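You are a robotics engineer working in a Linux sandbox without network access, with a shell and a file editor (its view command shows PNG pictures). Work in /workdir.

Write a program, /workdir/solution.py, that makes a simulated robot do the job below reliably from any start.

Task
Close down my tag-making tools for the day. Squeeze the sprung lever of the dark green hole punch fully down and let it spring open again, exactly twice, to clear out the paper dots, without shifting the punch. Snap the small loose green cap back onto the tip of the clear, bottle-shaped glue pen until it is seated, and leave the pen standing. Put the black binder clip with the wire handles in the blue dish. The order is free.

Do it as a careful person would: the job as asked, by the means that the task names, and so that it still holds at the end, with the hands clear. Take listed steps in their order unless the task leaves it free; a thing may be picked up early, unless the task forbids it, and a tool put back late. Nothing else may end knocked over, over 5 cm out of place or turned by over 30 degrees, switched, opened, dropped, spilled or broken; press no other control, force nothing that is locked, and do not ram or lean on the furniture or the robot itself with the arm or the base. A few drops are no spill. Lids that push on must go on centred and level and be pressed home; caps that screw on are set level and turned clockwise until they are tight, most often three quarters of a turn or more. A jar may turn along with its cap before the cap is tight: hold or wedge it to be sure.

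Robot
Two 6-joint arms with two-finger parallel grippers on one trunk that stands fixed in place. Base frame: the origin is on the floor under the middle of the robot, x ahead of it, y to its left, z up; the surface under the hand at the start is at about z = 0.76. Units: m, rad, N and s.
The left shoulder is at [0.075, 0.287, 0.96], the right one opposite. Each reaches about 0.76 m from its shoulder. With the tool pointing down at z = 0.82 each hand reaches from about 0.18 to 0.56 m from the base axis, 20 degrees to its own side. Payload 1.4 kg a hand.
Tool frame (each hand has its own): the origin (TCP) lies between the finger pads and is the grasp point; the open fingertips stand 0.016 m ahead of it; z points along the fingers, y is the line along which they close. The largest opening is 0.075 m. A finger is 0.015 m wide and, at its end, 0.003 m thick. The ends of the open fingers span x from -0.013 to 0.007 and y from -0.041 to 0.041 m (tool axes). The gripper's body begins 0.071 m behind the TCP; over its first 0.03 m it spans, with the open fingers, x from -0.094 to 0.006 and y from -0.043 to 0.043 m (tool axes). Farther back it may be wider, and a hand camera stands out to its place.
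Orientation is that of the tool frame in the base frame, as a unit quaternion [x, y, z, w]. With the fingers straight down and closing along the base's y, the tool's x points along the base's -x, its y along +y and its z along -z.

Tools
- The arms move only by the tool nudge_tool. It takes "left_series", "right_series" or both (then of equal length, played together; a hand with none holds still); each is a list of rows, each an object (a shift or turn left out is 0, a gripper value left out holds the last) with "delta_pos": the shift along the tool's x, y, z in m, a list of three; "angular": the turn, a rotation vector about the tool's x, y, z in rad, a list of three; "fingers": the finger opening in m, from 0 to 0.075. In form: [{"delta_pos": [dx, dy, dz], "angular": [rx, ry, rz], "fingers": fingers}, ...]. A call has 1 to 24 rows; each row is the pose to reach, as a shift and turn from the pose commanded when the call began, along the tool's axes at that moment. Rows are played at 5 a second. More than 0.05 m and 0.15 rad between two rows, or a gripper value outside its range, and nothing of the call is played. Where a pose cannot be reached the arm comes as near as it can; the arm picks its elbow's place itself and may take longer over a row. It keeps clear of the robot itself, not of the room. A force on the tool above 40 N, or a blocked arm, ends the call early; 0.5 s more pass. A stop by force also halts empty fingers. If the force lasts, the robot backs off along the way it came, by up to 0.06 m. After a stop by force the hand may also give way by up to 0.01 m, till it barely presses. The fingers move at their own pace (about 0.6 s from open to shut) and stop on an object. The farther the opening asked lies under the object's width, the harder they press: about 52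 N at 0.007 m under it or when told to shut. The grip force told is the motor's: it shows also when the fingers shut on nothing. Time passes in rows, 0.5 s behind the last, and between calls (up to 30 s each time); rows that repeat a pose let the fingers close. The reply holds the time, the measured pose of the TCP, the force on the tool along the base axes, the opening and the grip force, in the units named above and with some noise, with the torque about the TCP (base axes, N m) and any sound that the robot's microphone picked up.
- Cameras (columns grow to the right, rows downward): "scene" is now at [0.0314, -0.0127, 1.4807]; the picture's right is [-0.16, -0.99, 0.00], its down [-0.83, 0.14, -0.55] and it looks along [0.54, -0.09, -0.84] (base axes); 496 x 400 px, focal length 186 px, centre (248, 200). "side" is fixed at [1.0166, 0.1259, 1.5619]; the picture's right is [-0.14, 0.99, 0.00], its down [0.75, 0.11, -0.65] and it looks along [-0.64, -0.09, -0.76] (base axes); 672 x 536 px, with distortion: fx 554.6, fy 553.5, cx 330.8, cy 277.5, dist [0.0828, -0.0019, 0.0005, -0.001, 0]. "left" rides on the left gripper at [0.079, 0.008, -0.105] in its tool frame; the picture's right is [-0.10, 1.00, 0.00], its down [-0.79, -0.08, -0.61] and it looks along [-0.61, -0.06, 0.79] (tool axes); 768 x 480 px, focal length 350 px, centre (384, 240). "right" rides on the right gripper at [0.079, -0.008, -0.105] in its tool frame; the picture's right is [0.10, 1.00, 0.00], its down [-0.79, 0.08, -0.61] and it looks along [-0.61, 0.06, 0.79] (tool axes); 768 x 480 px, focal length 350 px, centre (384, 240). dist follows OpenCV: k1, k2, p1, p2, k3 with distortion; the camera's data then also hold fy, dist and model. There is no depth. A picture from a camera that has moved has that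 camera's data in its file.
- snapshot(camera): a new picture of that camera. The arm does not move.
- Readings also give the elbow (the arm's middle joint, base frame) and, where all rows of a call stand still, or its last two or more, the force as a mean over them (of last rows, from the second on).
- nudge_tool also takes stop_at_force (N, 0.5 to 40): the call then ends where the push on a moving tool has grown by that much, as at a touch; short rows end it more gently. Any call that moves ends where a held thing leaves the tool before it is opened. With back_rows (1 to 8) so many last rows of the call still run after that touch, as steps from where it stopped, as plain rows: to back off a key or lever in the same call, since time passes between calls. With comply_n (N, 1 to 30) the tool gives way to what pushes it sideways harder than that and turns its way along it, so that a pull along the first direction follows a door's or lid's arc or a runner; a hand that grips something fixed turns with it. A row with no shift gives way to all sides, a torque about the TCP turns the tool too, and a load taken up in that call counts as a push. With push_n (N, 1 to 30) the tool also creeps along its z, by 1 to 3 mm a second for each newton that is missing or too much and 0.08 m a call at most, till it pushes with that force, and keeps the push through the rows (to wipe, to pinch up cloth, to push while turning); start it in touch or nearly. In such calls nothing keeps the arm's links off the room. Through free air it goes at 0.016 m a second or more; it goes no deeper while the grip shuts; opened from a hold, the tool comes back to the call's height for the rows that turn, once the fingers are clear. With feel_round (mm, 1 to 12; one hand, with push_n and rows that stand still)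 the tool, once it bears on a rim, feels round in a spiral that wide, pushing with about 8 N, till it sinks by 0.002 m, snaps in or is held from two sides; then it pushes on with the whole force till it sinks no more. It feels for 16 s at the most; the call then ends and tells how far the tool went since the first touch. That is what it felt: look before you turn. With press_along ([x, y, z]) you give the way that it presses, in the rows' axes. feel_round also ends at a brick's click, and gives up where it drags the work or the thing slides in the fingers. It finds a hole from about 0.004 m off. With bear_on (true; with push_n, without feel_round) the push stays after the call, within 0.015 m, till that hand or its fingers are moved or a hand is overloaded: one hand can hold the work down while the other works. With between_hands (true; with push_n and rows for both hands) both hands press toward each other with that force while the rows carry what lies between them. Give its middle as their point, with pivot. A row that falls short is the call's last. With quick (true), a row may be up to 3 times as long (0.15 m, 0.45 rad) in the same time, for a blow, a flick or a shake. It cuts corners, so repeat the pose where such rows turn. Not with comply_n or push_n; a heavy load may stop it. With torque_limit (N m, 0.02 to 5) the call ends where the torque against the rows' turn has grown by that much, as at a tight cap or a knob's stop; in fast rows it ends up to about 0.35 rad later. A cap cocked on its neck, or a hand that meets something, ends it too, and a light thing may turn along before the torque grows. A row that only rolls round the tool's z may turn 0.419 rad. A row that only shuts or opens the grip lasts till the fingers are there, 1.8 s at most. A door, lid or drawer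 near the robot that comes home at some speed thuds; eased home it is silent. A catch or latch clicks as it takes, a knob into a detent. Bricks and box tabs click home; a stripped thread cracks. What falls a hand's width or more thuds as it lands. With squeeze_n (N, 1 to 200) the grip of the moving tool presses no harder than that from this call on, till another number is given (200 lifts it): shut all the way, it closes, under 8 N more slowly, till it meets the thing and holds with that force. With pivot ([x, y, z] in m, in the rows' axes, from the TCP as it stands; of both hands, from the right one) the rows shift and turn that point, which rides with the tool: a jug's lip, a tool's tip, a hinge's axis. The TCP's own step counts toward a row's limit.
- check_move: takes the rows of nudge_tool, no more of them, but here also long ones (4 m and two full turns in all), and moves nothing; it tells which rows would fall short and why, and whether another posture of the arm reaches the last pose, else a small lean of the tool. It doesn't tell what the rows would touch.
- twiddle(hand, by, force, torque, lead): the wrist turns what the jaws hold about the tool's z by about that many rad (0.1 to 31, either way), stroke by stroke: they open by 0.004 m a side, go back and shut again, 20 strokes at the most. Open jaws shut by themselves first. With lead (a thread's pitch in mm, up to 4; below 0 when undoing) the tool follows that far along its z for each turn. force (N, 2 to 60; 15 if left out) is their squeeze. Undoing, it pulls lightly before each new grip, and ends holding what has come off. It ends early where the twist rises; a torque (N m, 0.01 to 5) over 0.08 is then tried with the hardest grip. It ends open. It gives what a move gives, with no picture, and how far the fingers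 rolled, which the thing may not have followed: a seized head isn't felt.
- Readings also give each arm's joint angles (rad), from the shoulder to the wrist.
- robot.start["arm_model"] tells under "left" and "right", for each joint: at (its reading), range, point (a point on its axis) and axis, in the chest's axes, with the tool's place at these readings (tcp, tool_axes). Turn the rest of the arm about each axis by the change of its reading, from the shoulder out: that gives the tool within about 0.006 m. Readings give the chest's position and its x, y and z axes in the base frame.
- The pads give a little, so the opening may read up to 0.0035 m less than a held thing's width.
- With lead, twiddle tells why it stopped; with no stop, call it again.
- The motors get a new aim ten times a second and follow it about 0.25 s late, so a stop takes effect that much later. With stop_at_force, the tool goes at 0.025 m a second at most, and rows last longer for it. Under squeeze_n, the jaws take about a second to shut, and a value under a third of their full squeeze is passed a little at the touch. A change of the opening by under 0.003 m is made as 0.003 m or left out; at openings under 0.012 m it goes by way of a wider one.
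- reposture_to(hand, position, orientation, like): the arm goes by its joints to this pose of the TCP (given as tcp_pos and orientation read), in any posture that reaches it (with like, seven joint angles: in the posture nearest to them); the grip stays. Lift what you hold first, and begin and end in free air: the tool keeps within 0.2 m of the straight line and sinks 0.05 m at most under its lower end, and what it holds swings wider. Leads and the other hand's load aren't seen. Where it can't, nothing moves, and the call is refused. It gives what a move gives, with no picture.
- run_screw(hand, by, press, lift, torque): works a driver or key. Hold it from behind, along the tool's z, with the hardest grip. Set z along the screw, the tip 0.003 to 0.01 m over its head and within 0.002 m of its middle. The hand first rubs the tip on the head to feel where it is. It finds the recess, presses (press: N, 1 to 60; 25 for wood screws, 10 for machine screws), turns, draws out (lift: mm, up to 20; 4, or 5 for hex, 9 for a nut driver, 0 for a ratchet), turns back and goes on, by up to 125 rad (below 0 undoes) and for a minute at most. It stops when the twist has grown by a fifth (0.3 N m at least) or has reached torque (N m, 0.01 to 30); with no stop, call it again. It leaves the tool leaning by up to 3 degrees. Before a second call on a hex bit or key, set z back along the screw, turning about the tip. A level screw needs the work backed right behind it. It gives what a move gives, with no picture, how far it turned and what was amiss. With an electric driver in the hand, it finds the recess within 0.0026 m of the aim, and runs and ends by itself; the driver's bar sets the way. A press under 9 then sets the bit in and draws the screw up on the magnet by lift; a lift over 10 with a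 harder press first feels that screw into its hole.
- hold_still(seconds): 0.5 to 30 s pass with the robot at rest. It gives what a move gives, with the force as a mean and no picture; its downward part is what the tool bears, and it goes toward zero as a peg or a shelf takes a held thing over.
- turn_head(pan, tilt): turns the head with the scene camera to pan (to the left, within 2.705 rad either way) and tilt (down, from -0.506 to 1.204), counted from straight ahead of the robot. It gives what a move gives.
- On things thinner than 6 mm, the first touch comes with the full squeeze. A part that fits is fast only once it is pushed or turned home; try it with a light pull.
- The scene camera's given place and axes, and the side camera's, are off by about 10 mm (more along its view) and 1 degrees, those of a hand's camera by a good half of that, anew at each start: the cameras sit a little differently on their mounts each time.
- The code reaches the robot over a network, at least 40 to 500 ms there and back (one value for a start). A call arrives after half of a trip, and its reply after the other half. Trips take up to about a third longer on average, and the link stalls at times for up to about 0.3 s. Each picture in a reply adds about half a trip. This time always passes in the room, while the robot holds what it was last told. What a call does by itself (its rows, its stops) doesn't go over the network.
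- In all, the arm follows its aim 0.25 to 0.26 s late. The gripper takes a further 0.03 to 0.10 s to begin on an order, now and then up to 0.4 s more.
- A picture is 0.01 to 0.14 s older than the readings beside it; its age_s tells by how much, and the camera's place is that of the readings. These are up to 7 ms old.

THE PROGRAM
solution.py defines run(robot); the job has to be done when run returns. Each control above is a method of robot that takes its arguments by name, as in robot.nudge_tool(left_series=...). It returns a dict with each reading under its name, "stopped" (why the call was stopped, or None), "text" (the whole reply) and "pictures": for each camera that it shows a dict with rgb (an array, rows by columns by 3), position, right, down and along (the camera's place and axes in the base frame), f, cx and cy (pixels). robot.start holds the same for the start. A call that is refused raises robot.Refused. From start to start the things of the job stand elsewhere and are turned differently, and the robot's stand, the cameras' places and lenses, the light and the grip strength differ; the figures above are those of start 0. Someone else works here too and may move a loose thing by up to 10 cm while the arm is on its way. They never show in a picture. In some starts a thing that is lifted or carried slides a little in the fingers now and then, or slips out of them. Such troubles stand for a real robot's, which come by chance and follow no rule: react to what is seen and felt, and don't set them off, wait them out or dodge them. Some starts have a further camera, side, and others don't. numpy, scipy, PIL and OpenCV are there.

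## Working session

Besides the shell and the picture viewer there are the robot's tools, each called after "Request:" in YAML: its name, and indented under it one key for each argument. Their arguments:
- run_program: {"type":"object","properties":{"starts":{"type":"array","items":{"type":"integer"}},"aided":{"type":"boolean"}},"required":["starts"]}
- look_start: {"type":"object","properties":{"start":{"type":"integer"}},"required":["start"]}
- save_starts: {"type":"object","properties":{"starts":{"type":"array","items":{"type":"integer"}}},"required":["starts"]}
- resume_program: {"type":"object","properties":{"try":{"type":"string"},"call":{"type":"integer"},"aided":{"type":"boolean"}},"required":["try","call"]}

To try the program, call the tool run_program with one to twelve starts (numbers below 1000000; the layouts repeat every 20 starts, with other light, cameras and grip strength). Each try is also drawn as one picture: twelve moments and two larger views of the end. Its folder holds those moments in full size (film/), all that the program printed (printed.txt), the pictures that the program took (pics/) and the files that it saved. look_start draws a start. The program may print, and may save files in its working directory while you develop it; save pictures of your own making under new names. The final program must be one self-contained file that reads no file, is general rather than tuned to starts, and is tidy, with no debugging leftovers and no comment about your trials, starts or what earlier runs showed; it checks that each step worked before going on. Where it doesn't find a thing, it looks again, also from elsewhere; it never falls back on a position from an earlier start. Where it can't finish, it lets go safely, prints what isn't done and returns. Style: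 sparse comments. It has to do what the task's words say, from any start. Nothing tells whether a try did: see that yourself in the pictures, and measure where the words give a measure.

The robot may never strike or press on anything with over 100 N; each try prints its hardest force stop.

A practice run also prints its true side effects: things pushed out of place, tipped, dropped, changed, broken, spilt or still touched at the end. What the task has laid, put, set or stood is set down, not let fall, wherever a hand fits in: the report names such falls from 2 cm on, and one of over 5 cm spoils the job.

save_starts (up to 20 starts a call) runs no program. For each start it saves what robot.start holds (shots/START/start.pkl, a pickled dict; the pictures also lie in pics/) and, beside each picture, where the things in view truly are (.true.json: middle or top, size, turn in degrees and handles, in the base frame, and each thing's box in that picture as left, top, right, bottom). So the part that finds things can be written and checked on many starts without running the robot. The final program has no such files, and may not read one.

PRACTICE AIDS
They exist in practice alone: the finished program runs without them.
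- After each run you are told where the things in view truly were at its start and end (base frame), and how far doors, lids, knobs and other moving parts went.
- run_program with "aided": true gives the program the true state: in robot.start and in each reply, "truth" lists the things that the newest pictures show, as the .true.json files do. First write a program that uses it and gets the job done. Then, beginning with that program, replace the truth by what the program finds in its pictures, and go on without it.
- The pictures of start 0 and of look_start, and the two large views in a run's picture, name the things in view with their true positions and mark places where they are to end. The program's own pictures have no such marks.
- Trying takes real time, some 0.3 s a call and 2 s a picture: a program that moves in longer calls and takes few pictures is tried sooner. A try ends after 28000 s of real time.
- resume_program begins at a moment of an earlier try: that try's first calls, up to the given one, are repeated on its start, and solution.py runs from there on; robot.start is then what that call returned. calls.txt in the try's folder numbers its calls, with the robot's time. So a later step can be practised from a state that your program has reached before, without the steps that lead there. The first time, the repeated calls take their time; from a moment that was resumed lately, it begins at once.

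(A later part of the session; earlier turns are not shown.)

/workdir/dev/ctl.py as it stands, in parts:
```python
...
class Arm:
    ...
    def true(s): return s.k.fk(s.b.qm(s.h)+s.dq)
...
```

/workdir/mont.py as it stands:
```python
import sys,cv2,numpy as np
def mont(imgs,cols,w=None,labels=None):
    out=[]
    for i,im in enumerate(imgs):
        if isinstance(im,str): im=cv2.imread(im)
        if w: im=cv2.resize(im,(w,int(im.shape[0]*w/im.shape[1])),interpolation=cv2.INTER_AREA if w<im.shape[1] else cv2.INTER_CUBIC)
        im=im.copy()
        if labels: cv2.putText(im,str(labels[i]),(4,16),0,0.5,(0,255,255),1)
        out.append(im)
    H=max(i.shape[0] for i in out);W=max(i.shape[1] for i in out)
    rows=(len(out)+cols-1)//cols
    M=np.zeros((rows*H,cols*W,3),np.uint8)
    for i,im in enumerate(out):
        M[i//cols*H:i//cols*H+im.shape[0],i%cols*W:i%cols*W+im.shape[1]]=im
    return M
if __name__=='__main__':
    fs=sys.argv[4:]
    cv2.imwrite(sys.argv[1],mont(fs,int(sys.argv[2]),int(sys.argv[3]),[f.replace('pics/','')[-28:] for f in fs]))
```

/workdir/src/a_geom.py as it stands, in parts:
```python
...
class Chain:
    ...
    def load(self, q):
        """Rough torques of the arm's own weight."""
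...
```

```bash
cd /workdir && cat src/c_things.py
```

```text
# ---------------------------------------------------------------- finding things

class Patch:
    """The part of a view round a thing, for trying outlines on."""

    SIZE = 128

    def __init__(self, view, shape, p, R, slack=0.008):
        self.view, self.shape = view, shape
        uv = view.project(p + shape.points @ R.T)
        scale = view.K[0, 0] / max((p - view.c) @ view.R[:, 2], 0.03)
        span = np.ptp(uv, axis=0).max() + 2 * (slack + shape.rim) * scale
        self.zoom = self.SIZE / span
        self.corner = (uv.min(axis=0) + uv.max(axis=0) - span) / 2
        self.rim = int(max(3, 2 * shape.rim * scale * self.zoom))
        M = np.c_[np.eye(2), -self.corner] * self.zoom
        self.paint, self.clear = (cv2.warpAffine(image, M, (self.SIZE,) * 2).astype(np.float32).ravel() / 255
                                  for image in (view.paints[shape.paint], view.clear))
        self.paint *= self.clear
        self.sharpness = min(1.0, scale * shape.span / 40) * min(1.0, scale / 1400)

    def draw(self, p, R):
        body, around = np.zeros((2, self.SIZE, self.SIZE), np.uint8)
        for solid, value in self.shape.solids:
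            uv = (self.view.project(p + solid @ R.T) - self.corner) * self.zoom
            hull = cv2.convexHull(np.round(np.clip(uv, -2000, 2000) * 16).astype(np.int32))
            cv2.fillConvexPoly(body, hull, value, cv2.LINE_AA, 4)
            cv2.fillConvexPoly(around, hull, 1, cv2.LINE_8, 4)
        return body, cv2.dilate(around, np.ones((self.rim | 1,) * 2, np.uint8))

    def score(self, p, R):
        """How well the outline and the paint agree, and how much that counts."""
        body, around = self.draw(p, R)
        body = body.ravel().astype(np.float32) / 255
        both, seen = body @ self.paint, body @ self.clear
        share = seen / max(body.sum(), 1)
        return both / max(seen + around.ravel() @ self.paint - both, 1), ramp(share, 0.3, 0.9)


def agreement(patches, p, R):
    """The mean score in several pictures, and how many pictures' worth of the thing they show."""
    scores, shares = np.array([patch.score(p, R) for patch in patches]).reshape(-1, 2).T
    weights = shares * [patch.sharpness for patch in patches]
    return scores @ weights / max(weights.sum(), 1e-6), shares.sum()


def climb(score, start, steps, fine=0.04):
    simplex = np.vstack([np.zeros(len(steps)), np.eye(len(steps))])
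    options = {"initial_simplex": simplex, "xatol": fine, "fatol": 1, "maxfev": 150}
    best = minimize(lambda v: -score(start + v * steps), simplex[0], method="Nelder-Mead", options=options)
    return start + best.x * steps


class Shape:
    """The look of a thing on the table; its place is (x, y, yaw)."""

    def __init__(self, paint, solids, enough, covers=(), turns=False, rim=0.004):
        self.paint, self.enough, self.turns, self.rim = paint, enough, turns, rim
        self.solids = [(s, 255) for s in solids] + [(s, 0) for s in covers]
        self.points = np.vstack([s for s, _ in self.solids])
        self.middle = (np.vstack(solids).min(axis=0) + np.vstack(solids).max(axis=0)) / 2
        self.span = np.ptp(self.points, axis=0).max()

    @staticmethod
    def pose(place):
        return spot(place), turn(UP * place[2])

    def patches(self, views, place):
        return [Patch(v, self, *self.pose(place)) for v in views if v.sees(spot(place, self.middle[2]), 4)]

    def judge(self, views, place):
        return agreement(self.patches(views, place), *self.pose(place))

    def fit(self, views, place, step=0.003, fine=0.04):
        patches = [patch for patch in self.patches(views, place) if patch.score(*self.pose(place))[1] > 0]
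        patches = sorted(patches, key=lambda patch: -patch.sharpness)[:6]
        if not patches:
            return place
        free = 3 if self.turns else 2
        steps = np.array([step, step, 2 * step / self.span])[:free]
        best = climb(lambda v: agreement(patches, *self.pose(np.r_[v, place[free:]]))[0], place[:free], steps, fine)
        return np.r_[best, place[free:]]

    def guesses(self, view):
        """Places at which blobs of the right paint and size could be the thing."""
        mask = ((view.paints[self.paint] > 127) & (view.clear > 0)).astype(np.uint8)
        mask = cv2.morphologyEx(mask, cv2.MORPH_OPEN, np.ones((5, 5) if self.paint == "pale" else (3, 3), np.uint8))
        _, _, stats, centres = cv2.connectedComponentsWithStats(mask)
        for area, centre in zip(stats[1:, cv2.CC_STAT_AREA], centres[1:]):
            p = spot(view.lift(centre, self.middle[2]))
            if area < 25 or not (0.05 < p[0] < 0.95 and abs(p[1]) < 0.7) or norm(p - view.c) > 0.7:
                continue
            full = cv2.contourArea(cv2.convexHull(view.project(p + self.points).astype(np.float32)))
            if not 0.2 < area / full < 2:
                continue
            tried = []
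            for yaw in np.arange(18 if self.turns else 1) * np.pi / 9:
                place = np.r_[(p - turn(UP * yaw) @ self.middle)[:2], yaw]
                tried.append((self.judge([view], place)[0], place))
            score, place = max(tried, key=lambda t: t[0])
            if score > 0.5 * self.enough:
                yield self.fit([view], place, 0.004, 0.25)

    def find(self, views, shown=1.5):
        """The best score that the thing gets in these views, and its place; None if too low."""
        places = [place for view in views for place in self.guesses(view)]
        places.sort(key=lambda place: -np.prod(np.minimum(self.judge(views, place), (1, 3))))
        found = []
        while places and len(found) < 4:
            place = self.fit(views, places.pop(0))
            if self.turns:
                about = np.r_[place[:2] + 2 * self.middle[0] * flat(place[2])[:2], place[2] + np.pi]
                place = max(place, self.fit(views, about), key=lambda v: self.judge(views, v)[0])
            score, seen = self.judge(views, place)
            found.append((score * (seen >= shown), place))
            places = [v for v in places if norm(v[:2] - place[:2]) > 0.25 * self.span + 0.004]
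        best = max(found, key=lambda f: f[0], default=(0, None))
        return best if best[0] > self.enough else (best[0], None)


CAP_SOLIDS = [lathe((0, 6.6), (6, 6.6), (10, 6), (13, 5.2), (15.3, 4.3)), lathe((15, 1.9), (18, 1.5))]
LYING = turn([0, np.pi / 2, 0])
CAP = Shape("green", CAP_SOLIDS, 0.6)
LYING_CAP = Shape("green", [(s - 0.008 * UP) @ LYING.T + 0.0064 * UP for s in CAP_SOLIDS], 0.6, turns=True)
PEN = Shape("pale", [lathe((20, 11.5), (35, 14.5), (55, 16), (75, 15), (90, 12.3), (99.5, 10.8))], 0.4, rim=0.008)
PUNCH = Shape("green", [block(24.5, -48.5, 48.5, 3, 13), block(17, -38, -10, 13, 41),
                        prism(14, (-40, 34), (-40, 37), (13, 51), (13, 48))], 0.6,
              covers=[prism(17.5, (12.5, 50), (12.5, 51.5), (55.5, 63.5), (55.5, 62))], turns=True, rim=0.008)
CLIP = Shape("black", [prism(16, (-10, 0), (7, 0), (12, 8), (7, 17), (-10, 17))], 0.55, turns=True)
DISH = Shape("blue", [lathe((12, 41), (22, 49), (33, 55))], 0.6, rim=0.01)


def edge_strength(view, points, along):
    """How plainly edges that run this way show at these points, from -1 to 1."""
    uv = view.project(points)
    way = view.project(points + 0.0005 * along) - uv
    way /= np.linalg.norm(way, axis=-1, keepdims=True) + 1e-9
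    image = np.log(cv2.GaussianBlur(view.rgb.astype(np.float32), (0, 0), 0.8) + 6)

    def sample(source, at):
        return cv2.remap(source, at.astype(np.float32), None, cv2.INTER_LINEAR)

    def change(d):
        step = sample(image, uv + d) - sample(image, uv - d)
        mean = step.mean(axis=-1)
        return mean ** 2 + np.sum((step - mean[..., None]) ** 2, axis=-1)

    across, on = change(way[..., ::-1] * [1, -1]), change(way)
    return (across - on) / (across + on + 0.05 ** 2) * (sample(cv2.erode(view.clear, np.ones((5, 5), np.uint8)), uv) > 250)


def pen_axis(views, place):
    """The pen's place by the edges of its foot, collar and nozzle, and how plainly they show."""
    sides = [(z, r, a, 1) for a in (-1.53, 1.53) for z, r in np.r_[np.linspace((1, 11), (16, 11.3), 8),
             np.linspace((94, 10.8), (99, 10.8), 6), np.linspace((101, 3.2), (112, 1.1), 10)]]
    arcs = [(z, r, a, 0) for z, r in ((0, 11), (93.3, 10.8)) for a in np.linspace(-1.2, 1.2, 12)]
    arcs += [(99.3, 10.8, np.pi + side * a, 0) for side in (-1, 1) for a in np.linspace(0.45, 1.3, 6)]
    z, r, a, upright = np.array(sides + arcs).T[..., None]
    offsets = np.stack(np.meshgrid(*[np.arange(-20, 21) * 0.00025] * 2, [0.0]), axis=-1).reshape(-1, 1, 3)
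    total, count = np.zeros(len(offsets)), 1
    for view in views:
        angle = a + np.arctan2(view.c[1] - place[1], view.c[0] - place[0])
        outward = np.hstack([np.cos(angle), np.sin(angle), 0 * angle])
        points = spot(place) + (r * outward + z * UP) / 1000
        total += edge_strength(view, points + offsets, np.where(upright, UP, np.cross(UP, outward))).sum(axis=1)
        count += view.sees(points, 3).sum()
    total = ndimage.gaussian_filter(total.reshape(41, 41), 1.5, mode="nearest")
    return place + offsets[np.argmax(total), 0], total.max() / count


def wire_strength(views, place):
    """How plainly the clip's wire handles show on the side that this place has them."""
    p, R = Shape.pose(place)
    points = np.array([[(x, side * (y + 0.07 * (x - 0.018)), 0.008) for x in np.arange(0.018, 0.037, 0.001)]
                       for side in (-1, 1) for y in np.arange(0.003, 0.008, 0.0005)])
    return sum(edge_strength(v, p + points @ R.T, R[:, 0]).mean(axis=1).reshape(2, -1).max(axis=1).sum() for v in views)
```

```bash
cd /workdir && cat src/d_arm.py
```

```text
# ---------------------------------------------------------------- motion

GAINS = np.array([80.0, 77.0, 80.0, 19.5, 10.0, 10.0])
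LAG = np.array([0.003, 0.013, 0.006, 0.006, 0.005, 0.005])
OPEN = 0.075
HIGH = TABLE + 0.155
TIP = np.array([0.003, 0, 0.0158])


class Arm:
    """Moves one arm by true poses."""

    def __init__(self, rig, hand):
        self.rig, self.hand = rig, hand
        self.body = rig.survey.bodies[hand]
        self.chain = self.body.chain
        self.foot = self.chain.points[0]
        self.side = np.sign(self.foot[1])
        self.aim = self.q()

    def read(self, name):
        return self.rig.state[f"{self.hand}_{name}"]

    def q(self):
        return np.array(self.read("joint angles"))[self.chain.used]

    def pose(self, point=(0, 0, 0)):
        return self.body.tool(self.q(), point)[:2]

    def heading(self, p):
        return np.arctan2(p[1] - self.foot[1], p[0] - self.foot[0])

    def distance(self, p):
        return norm(p[:2] - self.foot[:2])

    def joints(self, p, R, margin=0.02):
        seed = np.r_[self.heading(p), 0.6, 1.3, 0.8, 1.57, 0] * [self.chain.axes[0, 2], 1, 1, 1, 1, 1]
        return self.body.joints(p, R, seed, margin)

    def reaches(self, p, R):
        return self.joints(p, R, 0.06)[1] < 5e-4

    def parts(self, q, width):
        """The convex parts of the hand and the forearm, in the room."""
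        p, R, _ = self.body.tool(q)
        points = self.chain.frames(q)[2]
        cube = block(40, -40, 40, -40, 40)
        forearm = [np.vstack([points[i] + cube, points[i + 1] + cube]) for i in (2, 3, 4)]
        return [p + part @ R.T for part in gripper(width)] + forearm

    def play(self, aims, fingers=None):
        """Plays a list of joint aims as rows."""
        for first in range(0, len(aims), 24):
            p0, R0 = self.chain.pose(self.aim)
            rows = []
            for q in aims[first:first + 24]:
                p, R = self.chain.pose(q)
                rows.append({"delta_pos": (R0.T @ (p - p0)).tolist(), "angular": turn_of(R0.T @ R).tolist()})
                if fingers is not None:
                    rows[-1]["fingers"] = float(fingers)
            reply = self.rig.call("nudge_tool", **{self.hand + "_series": rows})
            self.aim = q
            if reply["stopped"] or "out of reach" in reply["text"]:
                self.aim = self.q()
                return reply["stopped"] or "out of reach"
        return None

    def glide(self, goals, pace=0.04, fingers=None):
        """Goes through joint aims, in rows no longer than the pace."""
        aims, low, high = [self.aim], self.chain.limits[:, 0] + 0.01, self.chain.limits[:, 1] - 0.01
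        for goal in goals:
            start, goal = aims[-1], np.clip(goal, low, high)
            count = int(np.abs(goal - start).max() / 0.1) + 1
            while True:
                steps = np.linspace(start, goal, count + 1)
                poses = [self.chain.pose(q) for q in steps]
                gaps = [pose_gap(*a, *b) for a, b in zip(poses, poses[1:])]
                if all(norm(gap[:3]) < pace and norm(gap[3:]) < 0.12 for gap in gaps):
                    break
                count += 1
            aims += list(steps[1:])
        return self.play(aims[1:] + aims[-1:], fingers)

    def line(self, p, R, q):
        """Joint angles along the straight line from the pose at q."""
        p0, R0, _ = self.body.tool(q)
        swing = turn_of(R @ R0.T)
        count = int(np.ceil(max(norm(p - p0) / 0.03, norm(swing) / 0.1, 1)))
        path = []
        for t in np.arange(1, count + 1) / count:
            q = self.body.joints(p0 + t * (p - p0), turn(t * swing) @ R0, q, 0.02)[0]
            path.append(q)
        return path

    def follow(self, path, **options):
        aims = [q + LAG * np.clip((q - before) / 0.006, -1, 1) for before, q in zip([self.q()] + path, path)]
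        stopped = self.glide(aims, **options)
        q = self.q()
        if not stopped and np.abs(self.aim - q).max() > 0.05:
            self.aim = q
        return stopped

    def move(self, p, R, **options):
        return self.follow(self.line(p, R, self.q()), **options)

    def ascent(self, q):
        """Joint angles straight up from q, till the whole hand is above the things on the table."""
        p, R, _ = self.body.tool(q)
        lowest = p[2] + (np.vstack(gripper(OPEN)) @ R[2]).min()
        return self.line(p + UP * (HIGH - lowest), R, q) if lowest < HIGH - 0.003 else []

    def rise(self, **options):
        path = self.ascent(self.q())
        if path:
            self.follow(path, **options)

    def travel(self, p, R, fingers=None):
        """Goes up, over and down to a pose."""
        self.rise()
        goal = self.joints(p, R)[0]
        path = self.ascent(goal)[::-1] + [goal]
        if self.follow(path[:1], fingers=fingers) or (len(path) > 1 and self.follow(path[1:])):
            raise Trouble(f"the {self.hand} arm was stopped on its way")

    def park(self):
        p = np.array([0.25, 0.48 * self.side, 0.99])
        if norm(self.pose()[0] - p) > 0.03:
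            self.travel(p, attitude(self.heading(p), 0.1), OPEN)

    def fingers(self, width):
        self.play([self.aim] * 4, width)
        return self.read("width")

    def correction(self, gap, J):
        """The small turn of the joints that makes up a gap in the pose, best of all in its position."""
        weight = 1 / np.repeat([0.0003, 0.02], 3)
        A = J * weight[:, None]
        return np.linalg.solve(A.T @ A + np.diag(1e6 / np.array([10, 10, 2, 10, 10, 5]) ** 2), A.T @ (gap * weight))

    def creep(self, p, R, point):
        """One small step of a point of the tool towards p, against the joints' friction."""
        q = self.q()
        now, R0, J = self.body.tool(q, point)
        step = self.correction(pose_gap(p, R, now, R0), J)
        lead = self.aim - q + 0.7 * step
        if abs(step[1]) > 0.002:
            lead[1] += np.sign(step[1]) * max(0.008 - np.sign(step[1]) * (self.aim - q)[1], 0)
        most = 0.02 + LAG + np.abs(step)
        self.glide([q + np.clip(lead, -most, most)])

    def settle(self, p, R, point=(0, 0, 0), aside=0.0008, up=0.001, tries=12):
        """Brings a point of the tool to p, and tells whether it got there."""
        for n in range(tries + 1):
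            gap, ease = pose_gap(p, R, *self.pose(point)), 1 + 0.6 * n / tries
            if norm(gap[:2]) < aside * ease and abs(gap[2]) < up * ease and norm(gap[3:]) < 0.03:
                note("  settle", n, (gap * 1000).round(1))  #D
                return True
            if n < tries:
                self.creep(p, R, point)
        note("  UNSETTLED", (gap * 1000).round(1))  #D
        return False

    def bearing(self, q, force, point):
        """The aim at which the arm, standing at q, presses a point of the tool down with this force."""
        return q - force * self.body.tool(q, point)[2][2] / GAINS

    def push(self, point):
        """The force with which the joints press a point of the tool down."""
        q = self.q()
        lever = self.body.tool(q, point)[2][2]
        return -(GAINS * (self.aim - q)) @ lever / (lever @ lever)


class Rig:
    """The robot, its two arms and all that its cameras have seen."""

    def __init__(self, robot):
        self.robot, self.state = robot, robot.start
        self.survey = Survey(robot.start)
        self.arms = {hand: Arm(self, hand) for hand in HANDS}
        self.snaps = 0

    def call(self, name, **arguments):
        try:
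            reply = getattr(self.robot, name)(**arguments)
        except self.robot.Refused as refusal:
            raise Trouble(f"a move was refused ({refusal})") from None
        if "left_tcp_pos" in reply:
            self.state = reply
        self.snaps += sum(line.startswith("heard") and "snap" in line for line in reply["text"].splitlines())
        return reply

    def other(self, arm):
        return self.arms[HANDS[arm.hand == "left"]]

    def look(self, arm):
        picture = self.call("snapshot", camera=arm.hand)["pictures"][arm.hand]
        view = self.survey.add(picture, arm.hand, arm.q())
        other = self.other(arm)
        view.width, view.beside = arm.read("width"), other.parts(other.q(), other.read("width"))
        view.call = len(_LOG) - 1  #D
        self.mask(view)
        return view

    def mask(self, view):
        p, R = self.survey.bodies[view.hand].holder(view)
        view.hide([p + part @ R.T for part in gripper(view.width)[:3]] + view.beside)
```

```bash
cd /workdir && cat src/e_job.py
```

```text
# ---------------------------------------------------------------- the job

NAMES = {CAP: "cap", PEN: "glue pen", PUNCH: "hole punch", CLIP: "binder clip", DISH: "blue dish"}
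# Upright cylinders round each thing: along its length, radius, height.
BULK = {CAP: [(0, 0.008, 0.02)], PEN: [(0, 0.022, 0.122)], DISH: [(0, 0.056, 0.034)],
        CLIP: [(0, 0.02, 0.018), (0.028, 0.014, 0.012)],
        PUNCH: [(-0.028, 0.033, 0.043), (0, 0.028, 0.053), (0.033, 0.03, 0.065)]}
# Where a hand looks from: heading towards the other arm, radius, height, lean, twist.
SWEEP = [(0.75, 0.27, 0.23, 0.0, 0.0), (1.0, 0.33, 0.2, 0.15, -0.45), (0.95, 0.46, 0.19, 0.45, 0.1),
         (0.6, 0.47, 0.19, 0.5, 0.5), (0.5, 0.36, 0.21, 0.15, 0.55), (0.3, 0.38, 0.22, 0.3, -0.1),
         (0.25, 0.5, 0.19, 0.5, -0.3), (-0.1, 0.47, 0.2, 0.4, 0.3)]
COLLAR, NOZZLE, PINCH = 0.1, 0.1135, 0.0055
TRAVEL = np.radians(22)


class Moved(Trouble):
    """A thing is no longer where it was seen."""


def skin(parts):
    """Points on and in convex parts."""
    t = np.linspace(0, 1, 6)[:, None, None]
    pairs = [(part[i], part[j]) for part in parts for i, j in zip(*np.triu_indices(len(part), 1))]
    a, b = np.swapaxes(pairs, 0, 1)
    return (a + t * (b - a)).reshape(-1, 3)


class Job:
    def __init__(self, robot):
        self.rig = Rig(robot)
        self.arms = list(self.rig.arms.values())
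        self.places = {}
        self.strokes = 0

    # ------------------------------------------------------------ looking

    def sweep(self, arm):
        self.rig.other(arm).park()
        views = []
        for inward, radius, height, lean, twist in SWEEP:
            heading = -arm.side * inward
            arm.travel(spot(arm.foot + radius * flat(heading), height), attitude(heading - arm.side * twist, lean), OPEN)
            views.append(self.rig.look(arm))
        return views

    def survey(self):
        survey = self.rig.survey
        for arm in self.arms:
            self.sweep(arm)
            survey.measure_tips(arm.hand, arm.read("width"))
        survey.polish()
        for view in survey.views:
            self.rig.mask(view)
        note("links", [v.links for v in survey.views], [b.tips is not None for b in survey.bodies.values()])  #D
        for shape in NAMES:
            self.spot_in(shape, survey.views)

    def spot_in(self, shape, views):
        score, place = shape.find(views)
        note("find", NAMES[shape], round(score, 2), place)  #D
        if place is None:
            self.places.pop(shape, None)
            return False
        if shape is PEN:
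            place = pen_axis(views, place)[0]
        if shape is CLIP:
            about = place + np.r_[0.002 * flat(place[2])[:2], np.pi]
            place = CLIP.fit(views, max(place, about, key=lambda v: wire_strength(views, v)))
        self.places[shape] = place
        return True

    def view_of(self, arm, target, twist=0.0):
        """A picture of a place on the table, from above everything."""
        for slant, back in ((0.6, 0.3), (0.75, 0.33), (0.9, 0.38), (1.05, 0.46), (0.42, 0.3)):
            heading = arm.heading(target) + twist
            R = attitude(heading, slant - 0.37)
            p = spot(target) - back * (flat(heading) * np.sin(slant) - UP * np.cos(slant)) - R @ arm.body.lens
            p[2] = max(p[2], HIGH + 0.018)
            if arm.reaches(p, R):
                break
        arm.travel(p, R)
        return self.rig.look(arm)

    def nearest(self, p):
        return min(self.arms, key=lambda arm: arm.distance(p))

    def take_up(self, arm):
        self.rig.other(arm).park()
        return arm

    def seek(self, shape, arm=None):
        """Looks for a thing round its last place, then all over the table."""
        last = self.places.get(shape)
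        if last is not None:
            near = self.take_up(arm or self.nearest(last))
            views = [self.view_of(near, last[:2] + shift * flat(near.heading(last))[:2], twist)
                     for shift, twist in ((0, -0.6), (-0.06, 0), (0.04, 0.6))]
            if self.spot_in(shape, views):
                return
        views = []
        for one in [arm] if arm else self.arms:
            views += self.sweep(one)
            if self.spot_in(shape, views):
                return
        raise Trouble(f"the {NAMES[shape]} is nowhere to be seen")

    def place_of(self, shape):
        if shape not in self.places:
            self.seek(shape)
        return self.places[shape]

    def still_there(self, shape, view):
        """Checks a thing's place against a new picture."""
        last = self.places[shape]
        place = shape.fit([view], last)
        score, seen = shape.judge([view], place)
        note("  check", NAMES[shape], round(score, 2), round(seen, 2), ((place - last) * 1000).round(1))  #D
        return seen > 0.3 and score > 0.85 * shape.enough and norm(place[:2] - last[:2]) < 0.005 + 0.03 * shape.span

    def confirm(self, shape, arm):
        """Makes sure of a thing's place from above, and finds it anew if it has been moved."""
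        if shape not in self.places or not self.still_there(shape, self.view_of(arm, self.places[shape])):
            self.seek(shape, arm)
            return False
        return True

    def mind_pen(self, arm, p):
        if PEN in self.places and norm(self.places[PEN][:2] - p[:2]) < 0.24 and not self.confirm(PEN, arm):
            raise Moved("the glue pen was moved")

    # ------------------------------------------------------------ planning

    def room(self, arm, path, width, spare):
        """How near the hand, with its camera's line of sight, comes to the table and to other things."""
        parts = gripper(width)
        fingers = np.vstack([skin(parts[:2]), np.linspace(arm.body.lens, TIP, 12)])
        rest = skin(parts[2:])
        least = 1.0
        for q in path:
            p, R, _ = arm.body.tool(q)
            points = p + np.vstack([rest, fingers]) @ R.T
            least = min(least, points[:len(rest), 2].min() - TABLE)
            for shape, place in self.places.items():
                near = points[:len(rest)] if shape is spare else points
                for along, radius, height in BULK[shape]:
                    out = np.linalg.norm(near[:, :2] - place[:2] - along * flat(place[2])[:2], axis=1) - radius
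                    least = min(least, np.hypot(np.maximum(out, 0), np.maximum(near[:, 2] - TABLE - height, 0)).min())
        return least

    def stance(self, arm, options, width, spare, limit=np.inf):
        """Of (cost, p, R, ...) poses, the cheapest that the hand can come down to."""
        best = None
        for cost, p, R, *more in sorted(options, key=lambda option: option[0]):
            if cost >= limit:
                break
            q, miss = arm.joints(p, R, 0.06)
            if miss > 5e-4 or not arm.reaches(p + 0.02 * UP, R):
                continue
            cost += 0.6 * (not arm.reaches(p + 0.015 * flat(arm.heading(p)), R))
            room = self.room(arm, [q] + arm.ascent(q), width, spare)
            cost += 60 * max(0.025 - room, 0)
            if room > 0.005 and cost < limit:
                best, limit = (cost, p, R, *more), cost
        return best

    @staticmethod
    def twists(arm, target, lean, point):
        """Poses of one lean that bring a point of the tool to the target."""
        for twist in (0, -0.3, 0.3, -0.6, 0.6, -0.9, 0.9, -1.25, 1.25):
            R = attitude(arm.heading(target) + twist, lean)
            yield 0.6 * abs(twist), target - R @ point, R

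    # ------------------------------------------------------------ the cap

    def plan_cap(self):
        cap, pen = spot(self.place_of(CAP), PINCH), spot(self.place_of(PEN), COLLAR + PINCH)
        best = (np.inf, None, None)
        for lean in (0.42, 0.32, 0.52, 0.2, 0.62, 0.72, 0.8):
            for arm in self.arms:
                cost = 2.5 * abs(lean - 0.4) + 2 * max(arm.distance(cap), arm.distance(pen))
                pick = self.stance(arm, self.twists(arm, cap, lean, TIP), 0.035, CAP, best[0] - cost)
                put = pick and self.stance(arm, self.twists(arm, pen, lean, TIP), 0.035, PEN, best[0] - cost - pick[0])
                if put:
                    best = (cost + pick[0] + put[0], arm, pick[2])
        if best[1] is None:
            raise Trouble("no hand can bring the cap to the pen")
        note("plan cap", best[0], best[1].hand, best[2][:, 2])  #D
        return best[1:]

    def held_cap(self, arm, view, rim, axes):
        """Where the cap's rim is in the tool frame; None if the cap is not between the fingers."""
        p, R = arm.body.holder(view)
        patch = Patch(view, CAP, p + R @ rim, R @ axes)
        steps = np.c_[[0, 1, 0], axes[:, 2]]
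        shift = climb(lambda v: patch.score(p + R @ (rim + steps @ v), R @ axes)[0], np.zeros(2), np.full(2, 0.002))
        score = patch.score(p + R @ (rim + steps @ shift), R @ axes)[0]
        note("  held", round(score, 2), (shift * 1000).round(1), arm.read("width"))  #D
        note("  RIM", (p + R @ (rim + steps @ shift)).round(4), arm.pose(rim + steps @ shift)[0].round(4), R[:, 2], self.places.get(CAP), self.places.get(PEN))  #D
        return rim + steps @ shift if score > 0.5 and arm.read("width") > 0.006 else None

    def pick_cap(self):
        arm, R = self.plan_cap()
        self.take_up(arm)
        self.mind_pen(arm, self.places[CAP])
        arm.travel(spot(self.places[CAP], 0.075) - R @ TIP, R, 0.035)
        views = []
        for height in (0.075, 0.03, 0.009):
            arm.move(spot(self.places[CAP], height) - R @ TIP, R, pace=0.012)
            views.append(self.rig.look(arm))
            if not self.still_there(CAP, views[-1]):
                self.seek(CAP)
                raise Moved("the cap was moved")
            place = self.places[CAP] = CAP.fit(views, self.places[CAP])
        arm.settle(spot(place, PINCH), R, TIP)
        arm.fingers(0.0)
        p, R = arm.pose()
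        rim = self.held_cap(arm, self.rig.look(arm), R.T @ (spot(place) - p) * [1, 0, 1], R.T)
        if rim is None:
            arm.fingers(0.035)
            self.seek(CAP)
            raise Moved("the fingers missed the cap")
        arm.move(p + 0.03 * UP, R, pace=0.015)
        del self.places[CAP]
        return arm, rim, R.T

    def aim_cap(self, arm, rim, axes, R):
        """Lines the cap up over the nozzle by sight. Gives the rim and the pen's axis as the arm reckons it."""
        pen, axis = self.places[PEN], spot(self.places[PEN])
        for _ in range(3):
            arm.settle(axis + (NOZZLE + 0.006) * UP, R, rim, up=0.002)
            view = self.rig.look(arm)
            rim = self.held_cap(arm, view, rim, axes)
            if rim is None:
                raise Trouble("the cap was lost")
            seen, plain = pen_axis([view], pen)
            note("  axis", round(plain, 2), (seen - pen) * 1000)  #D
            if plain < 0.28 or norm(seen - pen) > 0.004:
                return rim, None
            p, held = arm.body.holder(view)
            side = R[:, 1]
            off = (spot(seen) - p - held @ rim) @ side
            axis += side * ((arm.pose(rim)[0] - axis) @ side + off)
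            note("  off", round(off * 1000, 1))  #D
            if abs(off) < 0.001:
                break
        return rim, axis

    def lower_cap(self, arm, rim, R, axis):
        """Lowers the cap over the nozzle; False if its rim stays on the nozzle's tip."""
        arm.settle(axis + (NOZZLE + 0.004) * UP, R, rim, 0.0007, 0.002)
        stuck = 0
        for _ in range(25):
            off = arm.pose(rim)[0] - axis
            note("  lower", (off * 1000).round(1), ((arm.aim - arm.q()) * 1000).round(1))  #D
            if off[2] < COLLAR + 0.004:
                return True
            stuck = stuck + 1 if (arm.aim - arm.q())[1] > 0.03 else 0
            if stuck > 2:
                break
            waiting = off[2] > NOZZLE + 0.002 and norm(off[:2]) > 0.0013
            arm.creep(axis + (off[2] - 0.003 * (not waiting)) * UP, R, rim)
        return off[2] < NOZZLE - 0.005

    def press_cap(self, arm, rim, axis, most):
        """Presses straight down till the cap snaps."""
        snaps = self.rig.snaps
        q0, lead, trim = arm.q(), 0.5 * (arm.aim - arm.q()), np.zeros(6)
        J = arm.body.tool(q0, rim)[2]
        q0 = q0 + arm.correction(np.r_[axis + COLLAR * UP - arm.pose(rim)[0], 0, 0, 0], J)

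        def lean_on(force):
            arm.glide([arm.bearing(q0, force, rim) + lead + trim])
            off = arm.pose(rim)[0] - axis
            note("  press", round(force, 1), (off * 1000).round(1), arm.read("force"), round(arm.push(rim), 1), ((arm.q() - q0) * 1000).round(1))  #D
            trim[:] += 0.6 * arm.correction(np.r_[-off[:2], 0, 0, 0, 0], J)
            return norm(off[:2]) < 0.007 and off[2] > COLLAR - 0.004 - 0.0003 * force

        force, sound = 0.0, True
        while sound and self.rig.snaps == snaps and force < most:
            force += 1.5
            sound = lean_on(force)
        snapped = self.rig.snaps > snaps
        if snapped:
            force += 2
            lean_on(force)
        for easing in np.linspace(force, 0, int(force / 3) + 2)[1:] if sound else [0]:
            lean_on(easing)
        return snapped

    def cap_pen(self):
        self.place_of(PEN)
        arm, rim, axes = self.pick_cap()
        for _ in range(3):
            pen = self.places[PEN]
            lean = np.arctan2(-axes[0, 2], -axes[2, 2])
            put = self.stance(arm, self.twists(arm, spot(pen, COLLAR), lean, rim), 0.035, PEN)
            if put is None:
                raise Trouble("the hand cannot bring the cap to the pen")
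            R = put[2]
            arm.travel(spot(pen, 0.145) - R @ rim, R)
            arm.move(spot(pen, 0.122) - R @ rim, R, pace=0.012)
            rim, axis = self.aim_cap(arm, rim, axes, R)
            if axis is not None:
                break
            self.seek(PEN, arm)
        for out in (0, -0.0025, 0.0025, -0.005, 0.005):
            shifted = axis + out * np.cross(R[:, 1], UP)
            if self.lower_cap(arm, rim, R, shifted):
                break
            note("BLOCKED", out)  #D
            arm.move(shifted + (NOZZLE + 0.008) * UP - R @ rim, R)
        self.held_cap(arm, self.rig.look(arm), rim, axes)  #D
        snapped = self.press_cap(arm, rim, shifted, 16)
        self.held_cap(arm, self.rig.look(arm), rim, axes)  #D
        arm.fingers(0.04)
        p, R = arm.pose()
        arm.move(p + 0.04 * UP, R, pace=0.012)
        self.rig.look(arm)
        arm.rise()
        if not snapped:
            raise Trouble("the cap did not snap on")

    # ------------------------------------------------------------ the clip

    def plan_clip(self, arm):
        clip = self.place_of(CLIP)
        options = []
        for heading in clip[2] + np.array([0, np.pi]):
            for skew in (0, -0.15, 0.15, -0.3, 0.3):
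                for lean in (0.45, 0.35, 0.2, 0.05, -0.15, 0.55, 0.65, 0.75):
                    R = attitude(heading + skew, lean)
                    target = spot(clip, 0.006) - 0.001 * flat(clip[2])
                    twist = abs(wrap(heading + skew - arm.heading(clip)))
                    options.append((3 * abs(skew) + abs(lean - 0.45) + 0.2 * twist, target - R @ TIP, R))
        return self.stance(arm, options, 0.055, CLIP)

    def plan_drop(self, arm, body, axes, lean):
        """A pose that holds the clip, lying at body and axes in the tool frame, on the dish's floor."""
        dish = spot(self.places[DISH])
        outline = body + np.vstack([CLIP.points, block(6, 12, 42, 7, 9)]) @ axes.T
        options = []
        for short in (0, 0.008, 0.016):
            for new in np.clip(lean + np.array([0, -0.15, 0.15, 0.3, 0.45, 0.6, 0.75]), -0.2, 0.82):
                for cost, p, R in self.twists(arm, dish - short * flat(arm.heading(dish)), new, body + axes @ (0.008, 0, 0)):
                    points = p + outline @ R.T - dish
                    floor = np.interp(np.linalg.norm(points[:, :2], axis=1), (0.022, 0.036, 0.046, 0.054), (0.004, 0.01, 0.021, 0.033))
                    options.append((cost + 1.5 * abs(new - lean) + 40 * short, p + UP * np.max(floor - points[:, 2]), R))
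        return self.stance(arm, options, 0.045, DISH)

    def stow_clip(self):
        arm = self.take_up(self.nearest(self.place_of(DISH)))
        pick = self.plan_clip(arm)
        if pick is None:
            raise Trouble("the clip is out of reach")
        _, p, R = pick
        note("plan clip", pick[0], R[:, 2])  #D
        self.mind_pen(arm, p)
        arm.travel(p + 0.07 * UP, R, 0.055)
        for height in (0.07, 0.03):
            arm.move(p + height * UP, R)
            if not self.still_there(CLIP, self.rig.look(arm)):
                self.seek(CLIP)
                raise Moved("the clip was moved")
        arm.settle(p + 0.03 * UP, R, aside=0.002, up=0.005)
        arm.move(p + 0.003 * UP, R, pace=0.01)
        arm.settle(p, R, aside=0.0015, up=0.0015)
        width = arm.fingers(0.0)
        note("  clip width", width)  #D
        if not 0.026 < width < 0.036:
            arm.fingers(0.055)
            self.seek(CLIP)
            raise Moved("the fingers missed the clip")
        p, R = arm.pose()
        clip = self.places.pop(CLIP)
        body = R.T @ (spot(clip) - p) * [1, 0, 1]
        heading = np.arctan2(-R[0, 1], R[1, 1])
        axes = R.T @ turn(UP * (heading + np.pi * (np.cos(heading - clip[2]) < 0)))
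        arm.move(p + 0.03 * UP, R, pace=0.015)
        drop = self.plan_drop(arm, body, axes, np.arctan2(-R[2, 0], -R[2, 2]))
        if drop is None:
            raise Trouble("the dish is out of reach")
        _, p, R = drop
        note("plan drop", drop[0], R[:, 2], p - spot(self.places[DISH]))  #D
        arm.travel(p + 0.06 * UP, R)
        self.still_there(DISH, self.rig.look(arm))
        arm.move(p + 0.004 * UP, R, pace=0.012)
        arm.settle(p, R, aside=0.003, up=0.002, tries=3)
        note("  clip width", arm.read("width"))  #D
        self.rig.look(arm)
        arm.fingers(0.045)
        arm.move(p + 0.05 * UP, R, pace=0.015)
        self.rig.look(arm)
        arm.rise()

    # ------------------------------------------------------------ the punch

    def paddle(self, angle):
        """The point of the lever that the fingers press, with the lever turned down by this angle."""
        p, R = Shape.pose(self.places[PUNCH])
        return p + R @ ([-0.036, 0, 0.034] + turn([0, angle, 0]) @ [0.076, 0, 0.026])

    def lever_angle(self, arm):
        p, R = Shape.pose(self.places[PUNCH])
        x, _, z = R.T @ (arm.pose(TIP)[0] - p) - [-0.036, 0, 0.034]
        return np.arctan2(0.026, 0.076) - np.arctan2(z, x)

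    def plan_punch(self):
        self.place_of(PUNCH)
        target, best = self.paddle(TRAVEL), None
        for arm in sorted(self.arms, key=lambda arm: arm.distance(target)):
            options = [(cost + 2 * abs(lean - 0.3) + 3 * arm.distance(target), p, R, arm)
                       for lean in (0.3, 0.15, 0.45, 0.6) for cost, p, R in self.twists(arm, target, lean, TIP)]
            best = self.stance(arm, options, 0.0, PUNCH, best[0] if best else np.inf) or best
        if best is None:
            raise Trouble("the punch is out of reach")
        note("plan punch", best[0], best[3].hand, best[2][:, 2])  #D
        return best[3], best[2]

    def stroke(self, arm, R):
        """Presses the lever to its stop and lets it up again."""
        def aim(angle, force):
            return arm.bearing(arm.body.joints(self.paddle(angle) - R @ TIP, R, arm.q())[0], force, TIP)

        arm.move(self.paddle(0) + 0.008 * UP - R @ TIP, R, pace=0.012)
        arm.settle(self.paddle(0) + 0.003 * UP, R, TIP, 0.0012, 0.002)
        angle, force, stopped = 0.0, 0.0, None
        for _ in range(24):
            stopped = arm.glide([aim(min(angle + 0.035, TRAVEL + 0.02), force + (2.5 if force < 24 else 1.5))])
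            if stopped:
                break
            angle, force = self.lever_angle(arm), arm.push(TIP)
            note("  lever", np.degrees(angle).round(1), round(force, 1), arm.read("force"), ((arm.pose(TIP)[0] - self.paddle(angle)) * 1000).round(1))  #D
            deep = angle > TRAVEL + 0.02
            if max(force, arm.read("force")[2]) > (32 if deep else 36) or (deep and force < 8):
                break
        down = angle > TRAVEL - 0.025 and force > 8
        self.strokes += down
        shares = [] if stopped else [0.8, 0.6, 0.4, 0.2, 0]
        arm.glide([aim(share * min(angle, TRAVEL), share * 0.75 * force) for share in shares] + [aim(-0.05, 0)], 0.012)
        arm.move(self.paddle(0) + 0.05 * UP - R @ TIP, R, pace=0.015)
        return down

    def work_punch(self):
        arm, R = self.plan_punch()
        self.take_up(arm)
        self.mind_pen(arm, self.places[PUNCH])
        arm.travel(self.paddle(0) + 0.05 * UP - R @ TIP, R, 0.0)
        while True:
            if not self.still_there(PUNCH, self.rig.look(arm)):
                self.seek(PUNCH, arm)
                raise Moved("the punch was moved")
            if self.strokes == 2:
                return arm.rise()
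            if not self.stroke(arm, R):
                raise Trouble("the lever did not go fully down")


def run(robot):
    job = Job(robot)
    job.survey()
    for step in (job.cap_pen, job.stow_clip, job.work_punch):
        for _ in range(4):
            try:
                step()
                break
            except Moved as trouble:
                note("MOVED", trouble)
            except Trouble as trouble:
                note("TROUBLE", trouble)
                print(trouble)
                break
    for arm in job.arms:
        arm.park()
```

```bash
cd /workdir && cat dev/lib.py && echo ------- && cat dev/rec.py && echo ------- && cat sumry.py && echo ------- && cat dev/t18.py && echo ---- && cat show.py && ls runs | tail -30
```

```text
import sys,glob,pickle,time,os
sys.path.insert(0,'/workdir');os.chdir('/workdir')
exec(compile(''.join(open(f).read() for f in sorted(glob.glob('src/*.py'))),'all.py','exec'))
_LOG=[]
note=print
from mont import mont
np.set_printoptions(precision=3,suppress=True,linewidth=200)
def pics(run):
    L=pickle.load(open(f'runs/{run}/log.pkl','rb'));last=None;out=[]
    for i,l in enumerate(L):
        n,kw,r=l[:3]
        if 'left_tcp_pos' in r: last=r
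        if n=='snapshot' and kw['camera'] in HANDS:
            h=kw['camera'];out.append((r['pictures'][h],h,np.array(last[h+'_joint angles'])[[0,1,3,4,5,6]],last,i))
    return L,out
def ortho(v,o,ax,ay,x0,x1,y0,y1,res=0.0001,grid=0.005):
    """picture resampled on the plane o+x*ax+y*ay, y upward"""
    xs=np.arange(x0,x1,res);ys=np.arange(y1,y0,-res)
    P=np.array(o)+xs[None,:,None]*ax+ys[:,None,None]*ay
    uv=v.project(P).astype(np.float32)
    im=cv2.remap(v.rgb[...,::-1].copy(),uv[...,0],uv[...,1],cv2.INTER_CUBIC)
    im=(255*(im/255.)**0.7).astype(np.uint8);ov=im.copy()
    for x in np.arange(np.ceil(x0/grid),x1/grid): cv2.line(ov,(int((x*grid-x0)/res),0),(int((x*grid-x0)/res),len(ys)),(0,0,255) if x==0 else (255,255,0),1)
    for y in np.arange(np.ceil(y0/grid),y1/grid): cv2.line(ov,(0,int((y1-y*grid)/res)),(len(xs),int((y1-y*grid)/res)),(0,0,255) if y==0 else (255,255,0),1)
    return cv2.addWeighted(im,0.6,ov,0.4,0)
def tri(vs,uvs):
    A=np.zeros((3,3));b=np.zeros(3)
    for v,uv in zip(vs,uvs):
        d=v.rays(uv);d/=norm(d);M=np.eye(3)-np.outer(d,d);A+=M;b+=M@v.c
    return np.linalg.solve(A,b)
class Fake:
    def __init__(s,st): s.start=st
def load(run):
    """views by call number, calibrated as in the run (cached)"""
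    L,P=pics(run);f=f'runs/{run}/views.pkl'
    if not os.path.exists(f):
        rig=Rig(Fake(L[0][2]));out={}
        for n,(pic,h,q,last,i) in enumerate(P):
            rig.state=last;rig.call=lambda *a,**k:{'pictures':{h:pic}}
            v=rig.look(rig.arms[h]);v.call=i
            if n in(7,15): rig.survey.measure_tips(h,0.075)
            if n==15: rig.survey.polish()
        pickle.dump(({v.call:(v.hand,v.c,v.R,v.white,v.width,v.beside,v.links,v.q) for v in rig.survey.views},rig.survey.bodies),open(f,'wb'))
    D,bodies=pickle.load(open(f,'rb'))
    class Lazy(dict):
        def __missing__(s,i):
            h,c,R,white,width,beside,links,q=D[i]
            v=View(L[i][2]['pictures'][h],h,white);v.c,v.R,v.width,v.beside,v.links,v.q,v.call=c,R,width,beside,links,q,i
            p,R=bodies[h].holder(v);v.hide([p+part@R.T for part in gripper(width)[:3]]+beside);s[i]=v;return v
    V=Lazy();V.calls=sorted(D);V.bodies=bodies;V.L=L
    return V
def notes(run): 
    import re
    return [(int(m[1]),m[2].strip()) for m in (re.match(r'\[(\d+)\] (.*)',l) for l in open(f'runs/{run}/notes.txt')) if m]
def vec(t): return np.array([float(x) for x in t[t.rindex('[')+1:t.rindex(']')].split()])
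def overlay(v,shape,place,size=200):
    p=Patch(v,shape,*shape.pose(place));b,a=p.draw(*shape.pose(place))
    M=np.c_[np.eye(2),-p.corner]*p.zoom*size/128
    im=cv2.warpAffine(v.rgb[...,::-1].copy(),M,(size,size),flags=cv2.INTER_CUBIC)
    pm=cv2.resize(np.dstack([(1-p.clear).reshape(128,128)*200,p.paint.reshape(128,128)*255,0*b]).astype(np.uint8),(size,size))
    cs,_=cv2.findContours((cv2.resize(b,(size,size))>127).astype(np.uint8),cv2.RETR_LIST,cv2.CHAIN_APPROX_NONE)
    for x in(im,pm): cv2.drawContours(x,cs,-1,(0,0,255),1)
    return np.hstack([im[::-1,::-1],pm[::-1,::-1]]),p.score(*shape.pose(place))
-------


# ---- development wrapper
import pickle as _pk, time as _time, traceback as _tb
np.set_printoptions(precision=4, suppress=True, linewidth=200)
_LOG = []
def note(*a):
    with open('notes.txt', 'a') as f: print(f'[{len(_LOG)-1}]', *a, file=f)
def extra(r): return [x for x in r['text'].split('\n') if not x.startswith(('t:', 'left_', 'right_', 'chest', 'head', 'left joints', 'right joints', 'taken', 'stops so far'))]
class _Rec:
    def __init__(s, r): s.r = r; s.start = r.start; s.Refused = r.Refused; _LOG.append(('start', {}, r.start))
    def __getattr__(s, n):
        def f(**kw):
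            r = getattr(s.r, n)(**kw); _LOG.append((n, kw, r))
            if extra(r): note('REPLY', extra(r))
            if n == 'snapshot' and r.get('truth'):
                note('  TRUE', {t['name'][:6]: t.get('middle') for t in r['truth'] if t['name'] in ('glue pen', 'cap of the glue pen', 'binder clip')})
            return r
        return f
_run = run
def run(robot):
    try: _run(_Rec(robot))
    except Exception: note(_tb.format_exc()); print('CRASH', _tb.format_exc()[-300:])
    finally: _pk.dump(_LOG, open('log.pkl', 'wb'))
-------
import sys,glob,re
for d in sorted(glob.glob(f'runs/{sys.argv[1]}_start*'),key=lambda d:int(d.split('start')[1])):
    L=open(d+'/notes.txt').read().splitlines();o=[]
    for i,l in enumerate(L):
        n,t=(l.split('] ',1)+[''])[:2] if l.startswith('[') else ('',l)
        t=re.sub(r'\s+',' ',t.strip());n=n[1:]
        if t.startswith(('settle','press','lever','RIM','TRUE','lower')) : continue
        if t.startswith('links'):
            k=eval(t[6:].split(']')[0]+']');t=f'minlink {min(k)} '+('' if 'False' not in t else 'NOTIPS')
        elif t.startswith('find'): t=t.split('[')[0].replace('find ','f:').replace('glue ','').replace('hole ','').replace('binder ','').replace('blue ','')
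        elif t.startswith('check'):
            m=re.match(r'check (.*?) ([\d.]+) ([\d.]+) \[(.*)\]',t);v=[float(x) for x in m[4].split()]
            if float(m[2])>0.62 and max(abs(v[0]),abs(v[1]))<2.5: continue
            t=f'@{n} '+t
        elif t.startswith('plan'): t=t.split('[')[0][:14]+(' R' if 'right' in t else '')
        elif 'snap' in t and 'REPLY' in t: t='snap@'+L[i+1].split()[2]
        elif t=="REPLY ['heard: thud']" and 'lever' in L[i+1]: t='thud@'+'/'.join(L[i+1].split()[2:4])
        else: t=f'@{n} '+t
        o.append(t.strip()[:200])
    print(d.split('/')[1],'|'.join(o))
-------
from lib import *
import json
TN={CAP:'cap of the glue pen',PEN:'glue pen',CLIP:'binder clip',DISH:'blue sorting dish',PUNCH:'one-hole punch'}
def truth(s):
    T={}
    for f in glob.glob(f'/workdir/shots/{s}/pics/*.true.json'):
        for t in json.load(open(f))['things']: T[t['name']]=t
    return T
if __name__=='__main__':
  for s in(2,4,9,10,11,12):
    N=notes(f'013_start{s}');T=truth(s)
    P={sh:vec([t for i,t in N if t.startswith('find '+NAMES[sh])][0]) for sh in TN}
    off=np.mean([P[k][:2]-T[TN[k]]['centre'][:2] for k in(CAP,PEN,DISH)],0)
    print(s,off*1e3,*[(NAMES[k],(turn(-UP*P[k][2])@np.r_[P[k][:2]-off-T[TN[k]]['centre'][:2],0]*1e3).round(1)[:2],round(np.degrees(wrap(P[k][2]-np.radians(T[TN[k]]['yaw']))))) for k in(CLIP,PUNCH)])
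  print(T['binder clip'])
  L=pickle.load(open('runs/013_start12/log.pkl','rb'));r=L[114][2];print(r['right_tcp_pos'],r['right_orientation'],r['right_joint angles'])
----
# show.py cols width run:call[:x:y:half] ...
import sys,pickle,cv2,numpy as np
from mont import mont
ims=[];lab=[];C={}
for a in sys.argv[3:]:
    r,n,*c=a.split(':')
    if r not in C: C={r:pickle.load(open(f'runs/{r}/log.pkl','rb'))}
    for k in n.split(','):
        k=int(k)
        while C[r][k][0]!='snapshot': k+=1
        im=list(C[r][k][2]['pictures'].values())[0]['rgb'][...,::-1]
        if c:
            x,y,h=map(int,c);im=cv2.copyMakeBorder(im,300,300,300,300,0)[y+300-h:y+300+h,x+300-h:x+300+h]
        ims.append(im[::-1,::-1]);lab.append(f'{r[4:]} {k}')
cv2.imwrite('v/a.png',mont(ims,int(sys.argv[1]),int(sys.argv[2]),lab))
002_start0
003_start0
003_start15
003_start20
004_start0
005_start0
007_start0
008_start0
009_start0
010_start1
010_start2
010_start3
010_start4
010_start5
010_start6
010_start7
010_start8
011_start4
011_start7
012_start4
012_start7
013_start10
013_start11
013_start12
013_start2
013_start4
013_start9
014_start12
```

```bash
cd /workdir && python3 -c "
import json
d=json.load(open('shots/0/pics/000_scene.true.json')) if __import__('os').path.exists('shots/0/pics/000_scene.true.json') else None
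print(json.dumps(d)[:3000])
"; ls shots/0 shots/0/pics
```

```text
{"time_s": 0.0, "things": [{"name": "punch lever", "centre": [0.333, -0.191, 0.81], "moves": "turns", "axis": [0.71, 0.71, 0.0], "pivot": [0.296, -0.155, 0.794], "now": -0.0, "shut_open": [0.0, 22.0], "box": [268, 212, 287, 237]}, {"name": "glue pen", "centre": [0.382, -0.062, 0.817], "size": [0.036, 0.029, 0.114], "yaw": -58.0, "tilt": 0, "foot_top_z": [0.76, 0.873], "box": [241, 208, 249, 224]}, {"name": "binder clip", "centre": [0.433, 0.09, 0.768], "size": [0.032, 0.053, 0.017], "yaw": 45.0, "tilt": 0, "foot_top_z": [0.76, 0.777]}, {"name": "blue sorting dish", "centre": [0.722, 0.173, 0.776], "size": [0.112, 0.109, 0.033], "yaw": -109.0, "tilt": 0, "foot_top_z": [0.76, 0.793]}, {"name": "one-hole punch", "centre": [0.322, -0.18, 0.78], "size": [0.05, 0.1, 0.04], "yaw": -135.0, "tilt": 0, "foot_top_z": [0.76, 0.8], "box": [264, 221, 287, 243]}, {"name": "cap of the glue pen", "centre": [0.481, -0.014, 0.769], "size": [0.014, 0.014, 0.019], "yaw": -135.0, "tilt": 0, "foot_top_z": [0.76, 0.779]}, {"name": "stapler arm", "centre": [0.461, -0.359, 0.774], "moves": "turns", "axis": [0.0, 0.0, -1.0], "pivot": [0.393, -0.343, 0.774], "now": -0.0, "shut_open": [0.0, 7.0], "box": [305, 186, 312, 211]}, {"name": "staple magazine", "centre": [0.444, -0.373, 0.774], "moves": "turns", "axis": [0.0, 0.0, -1.0], "pivot": [0.393, -0.343, 0.774], "now": -0.0, "shut_open": [0.0, 4.0], "box": [307, 188, 315, 211]}, {"name": "rose-gold stapler", "centre": [0.437, -0.382, 0.774], "size": [0.14, 0.028, 0.029], "yaw": -32.0, "tilt": 90, "foot_top_z": [0.76, 0.788], "box": [307, 187, 321, 214]}, {"name": "cream hang card with a checked header", "centre": [0.582, -0.235, 0.762], "size": [0.125, 0.209, 0.0], "yaw": -130.0, "tilt":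 0, "foot_top_z": [0.761, 0.762], "box": [257, 168, 293, 201]}, {"name": "brown kraft card", "centre": [0.475, -0.388, 0.76], "size": [0.105, 0.172, 0.0], "yaw": -101.0, "tilt": 0, "foot_top_z": [0.76, 0.76], "box": [299, 180, 326, 210]}, {"name": "plain white card", "centre": [0.608, -0.244, 0.76], "size": [0.124, 0.122, 0.0], "yaw": -142.0, "tilt": 0, "foot_top_z": [0.76, 0.761]}, {"name": "aged tan card", "centre": [0.547, -0.356, 0.761], "size": [0.067, 0.108, 0.0], "yaw": -180.0, "tilt": 1, "foot_top_z": [0.76, 0.763], "box": [291, 176, 313, 189]}, {"name": "strip of tape backing", "centre": [0.555, -0.381, 0.762], "corners": [[0.552, -0.396, 0.762], [0.564, -0.368, 0.763], [0.557, -0.366, 0.763], [0.546, -0.392, 0.762]], "top_z": 0.763, "own_corners": [[0.557, -0.366, 0.763], [0.546, -0.392, 0.762], [0.552, -0.396, 0.762], [0.564, -0.368, 0.763]], "lies_open": 1.0}, {"name": "blue side tab of the game carton", "centre": [0.662, -0.139, 0.772], "moves": "turns", "axis": [0.53, 0.77, 0.34], "pivot": [0.673, -0.151, 0.771], "now": -0.0, "shut_open": [-5.0, 150.0], "box": [247, 165, 257, 172]}, {"name": "windmill postage stamp", "centre": [0.658, -0.266, 0.762], "size": [0.03, 0.03, 0.0], "yaw": -131.0, "tilt": 0, "foot_top_z": [0.762, 0.76
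shots/0:
pics
start.pkl

shots/0/pics:
000_left.json
000_left.png
000_left.true.json
000_right.json
000_right.png
000_right.true.json
000_scene.json
000_scene.png
000_scene.true.json
000_side.json
000_side.png
000_side.true.json
```

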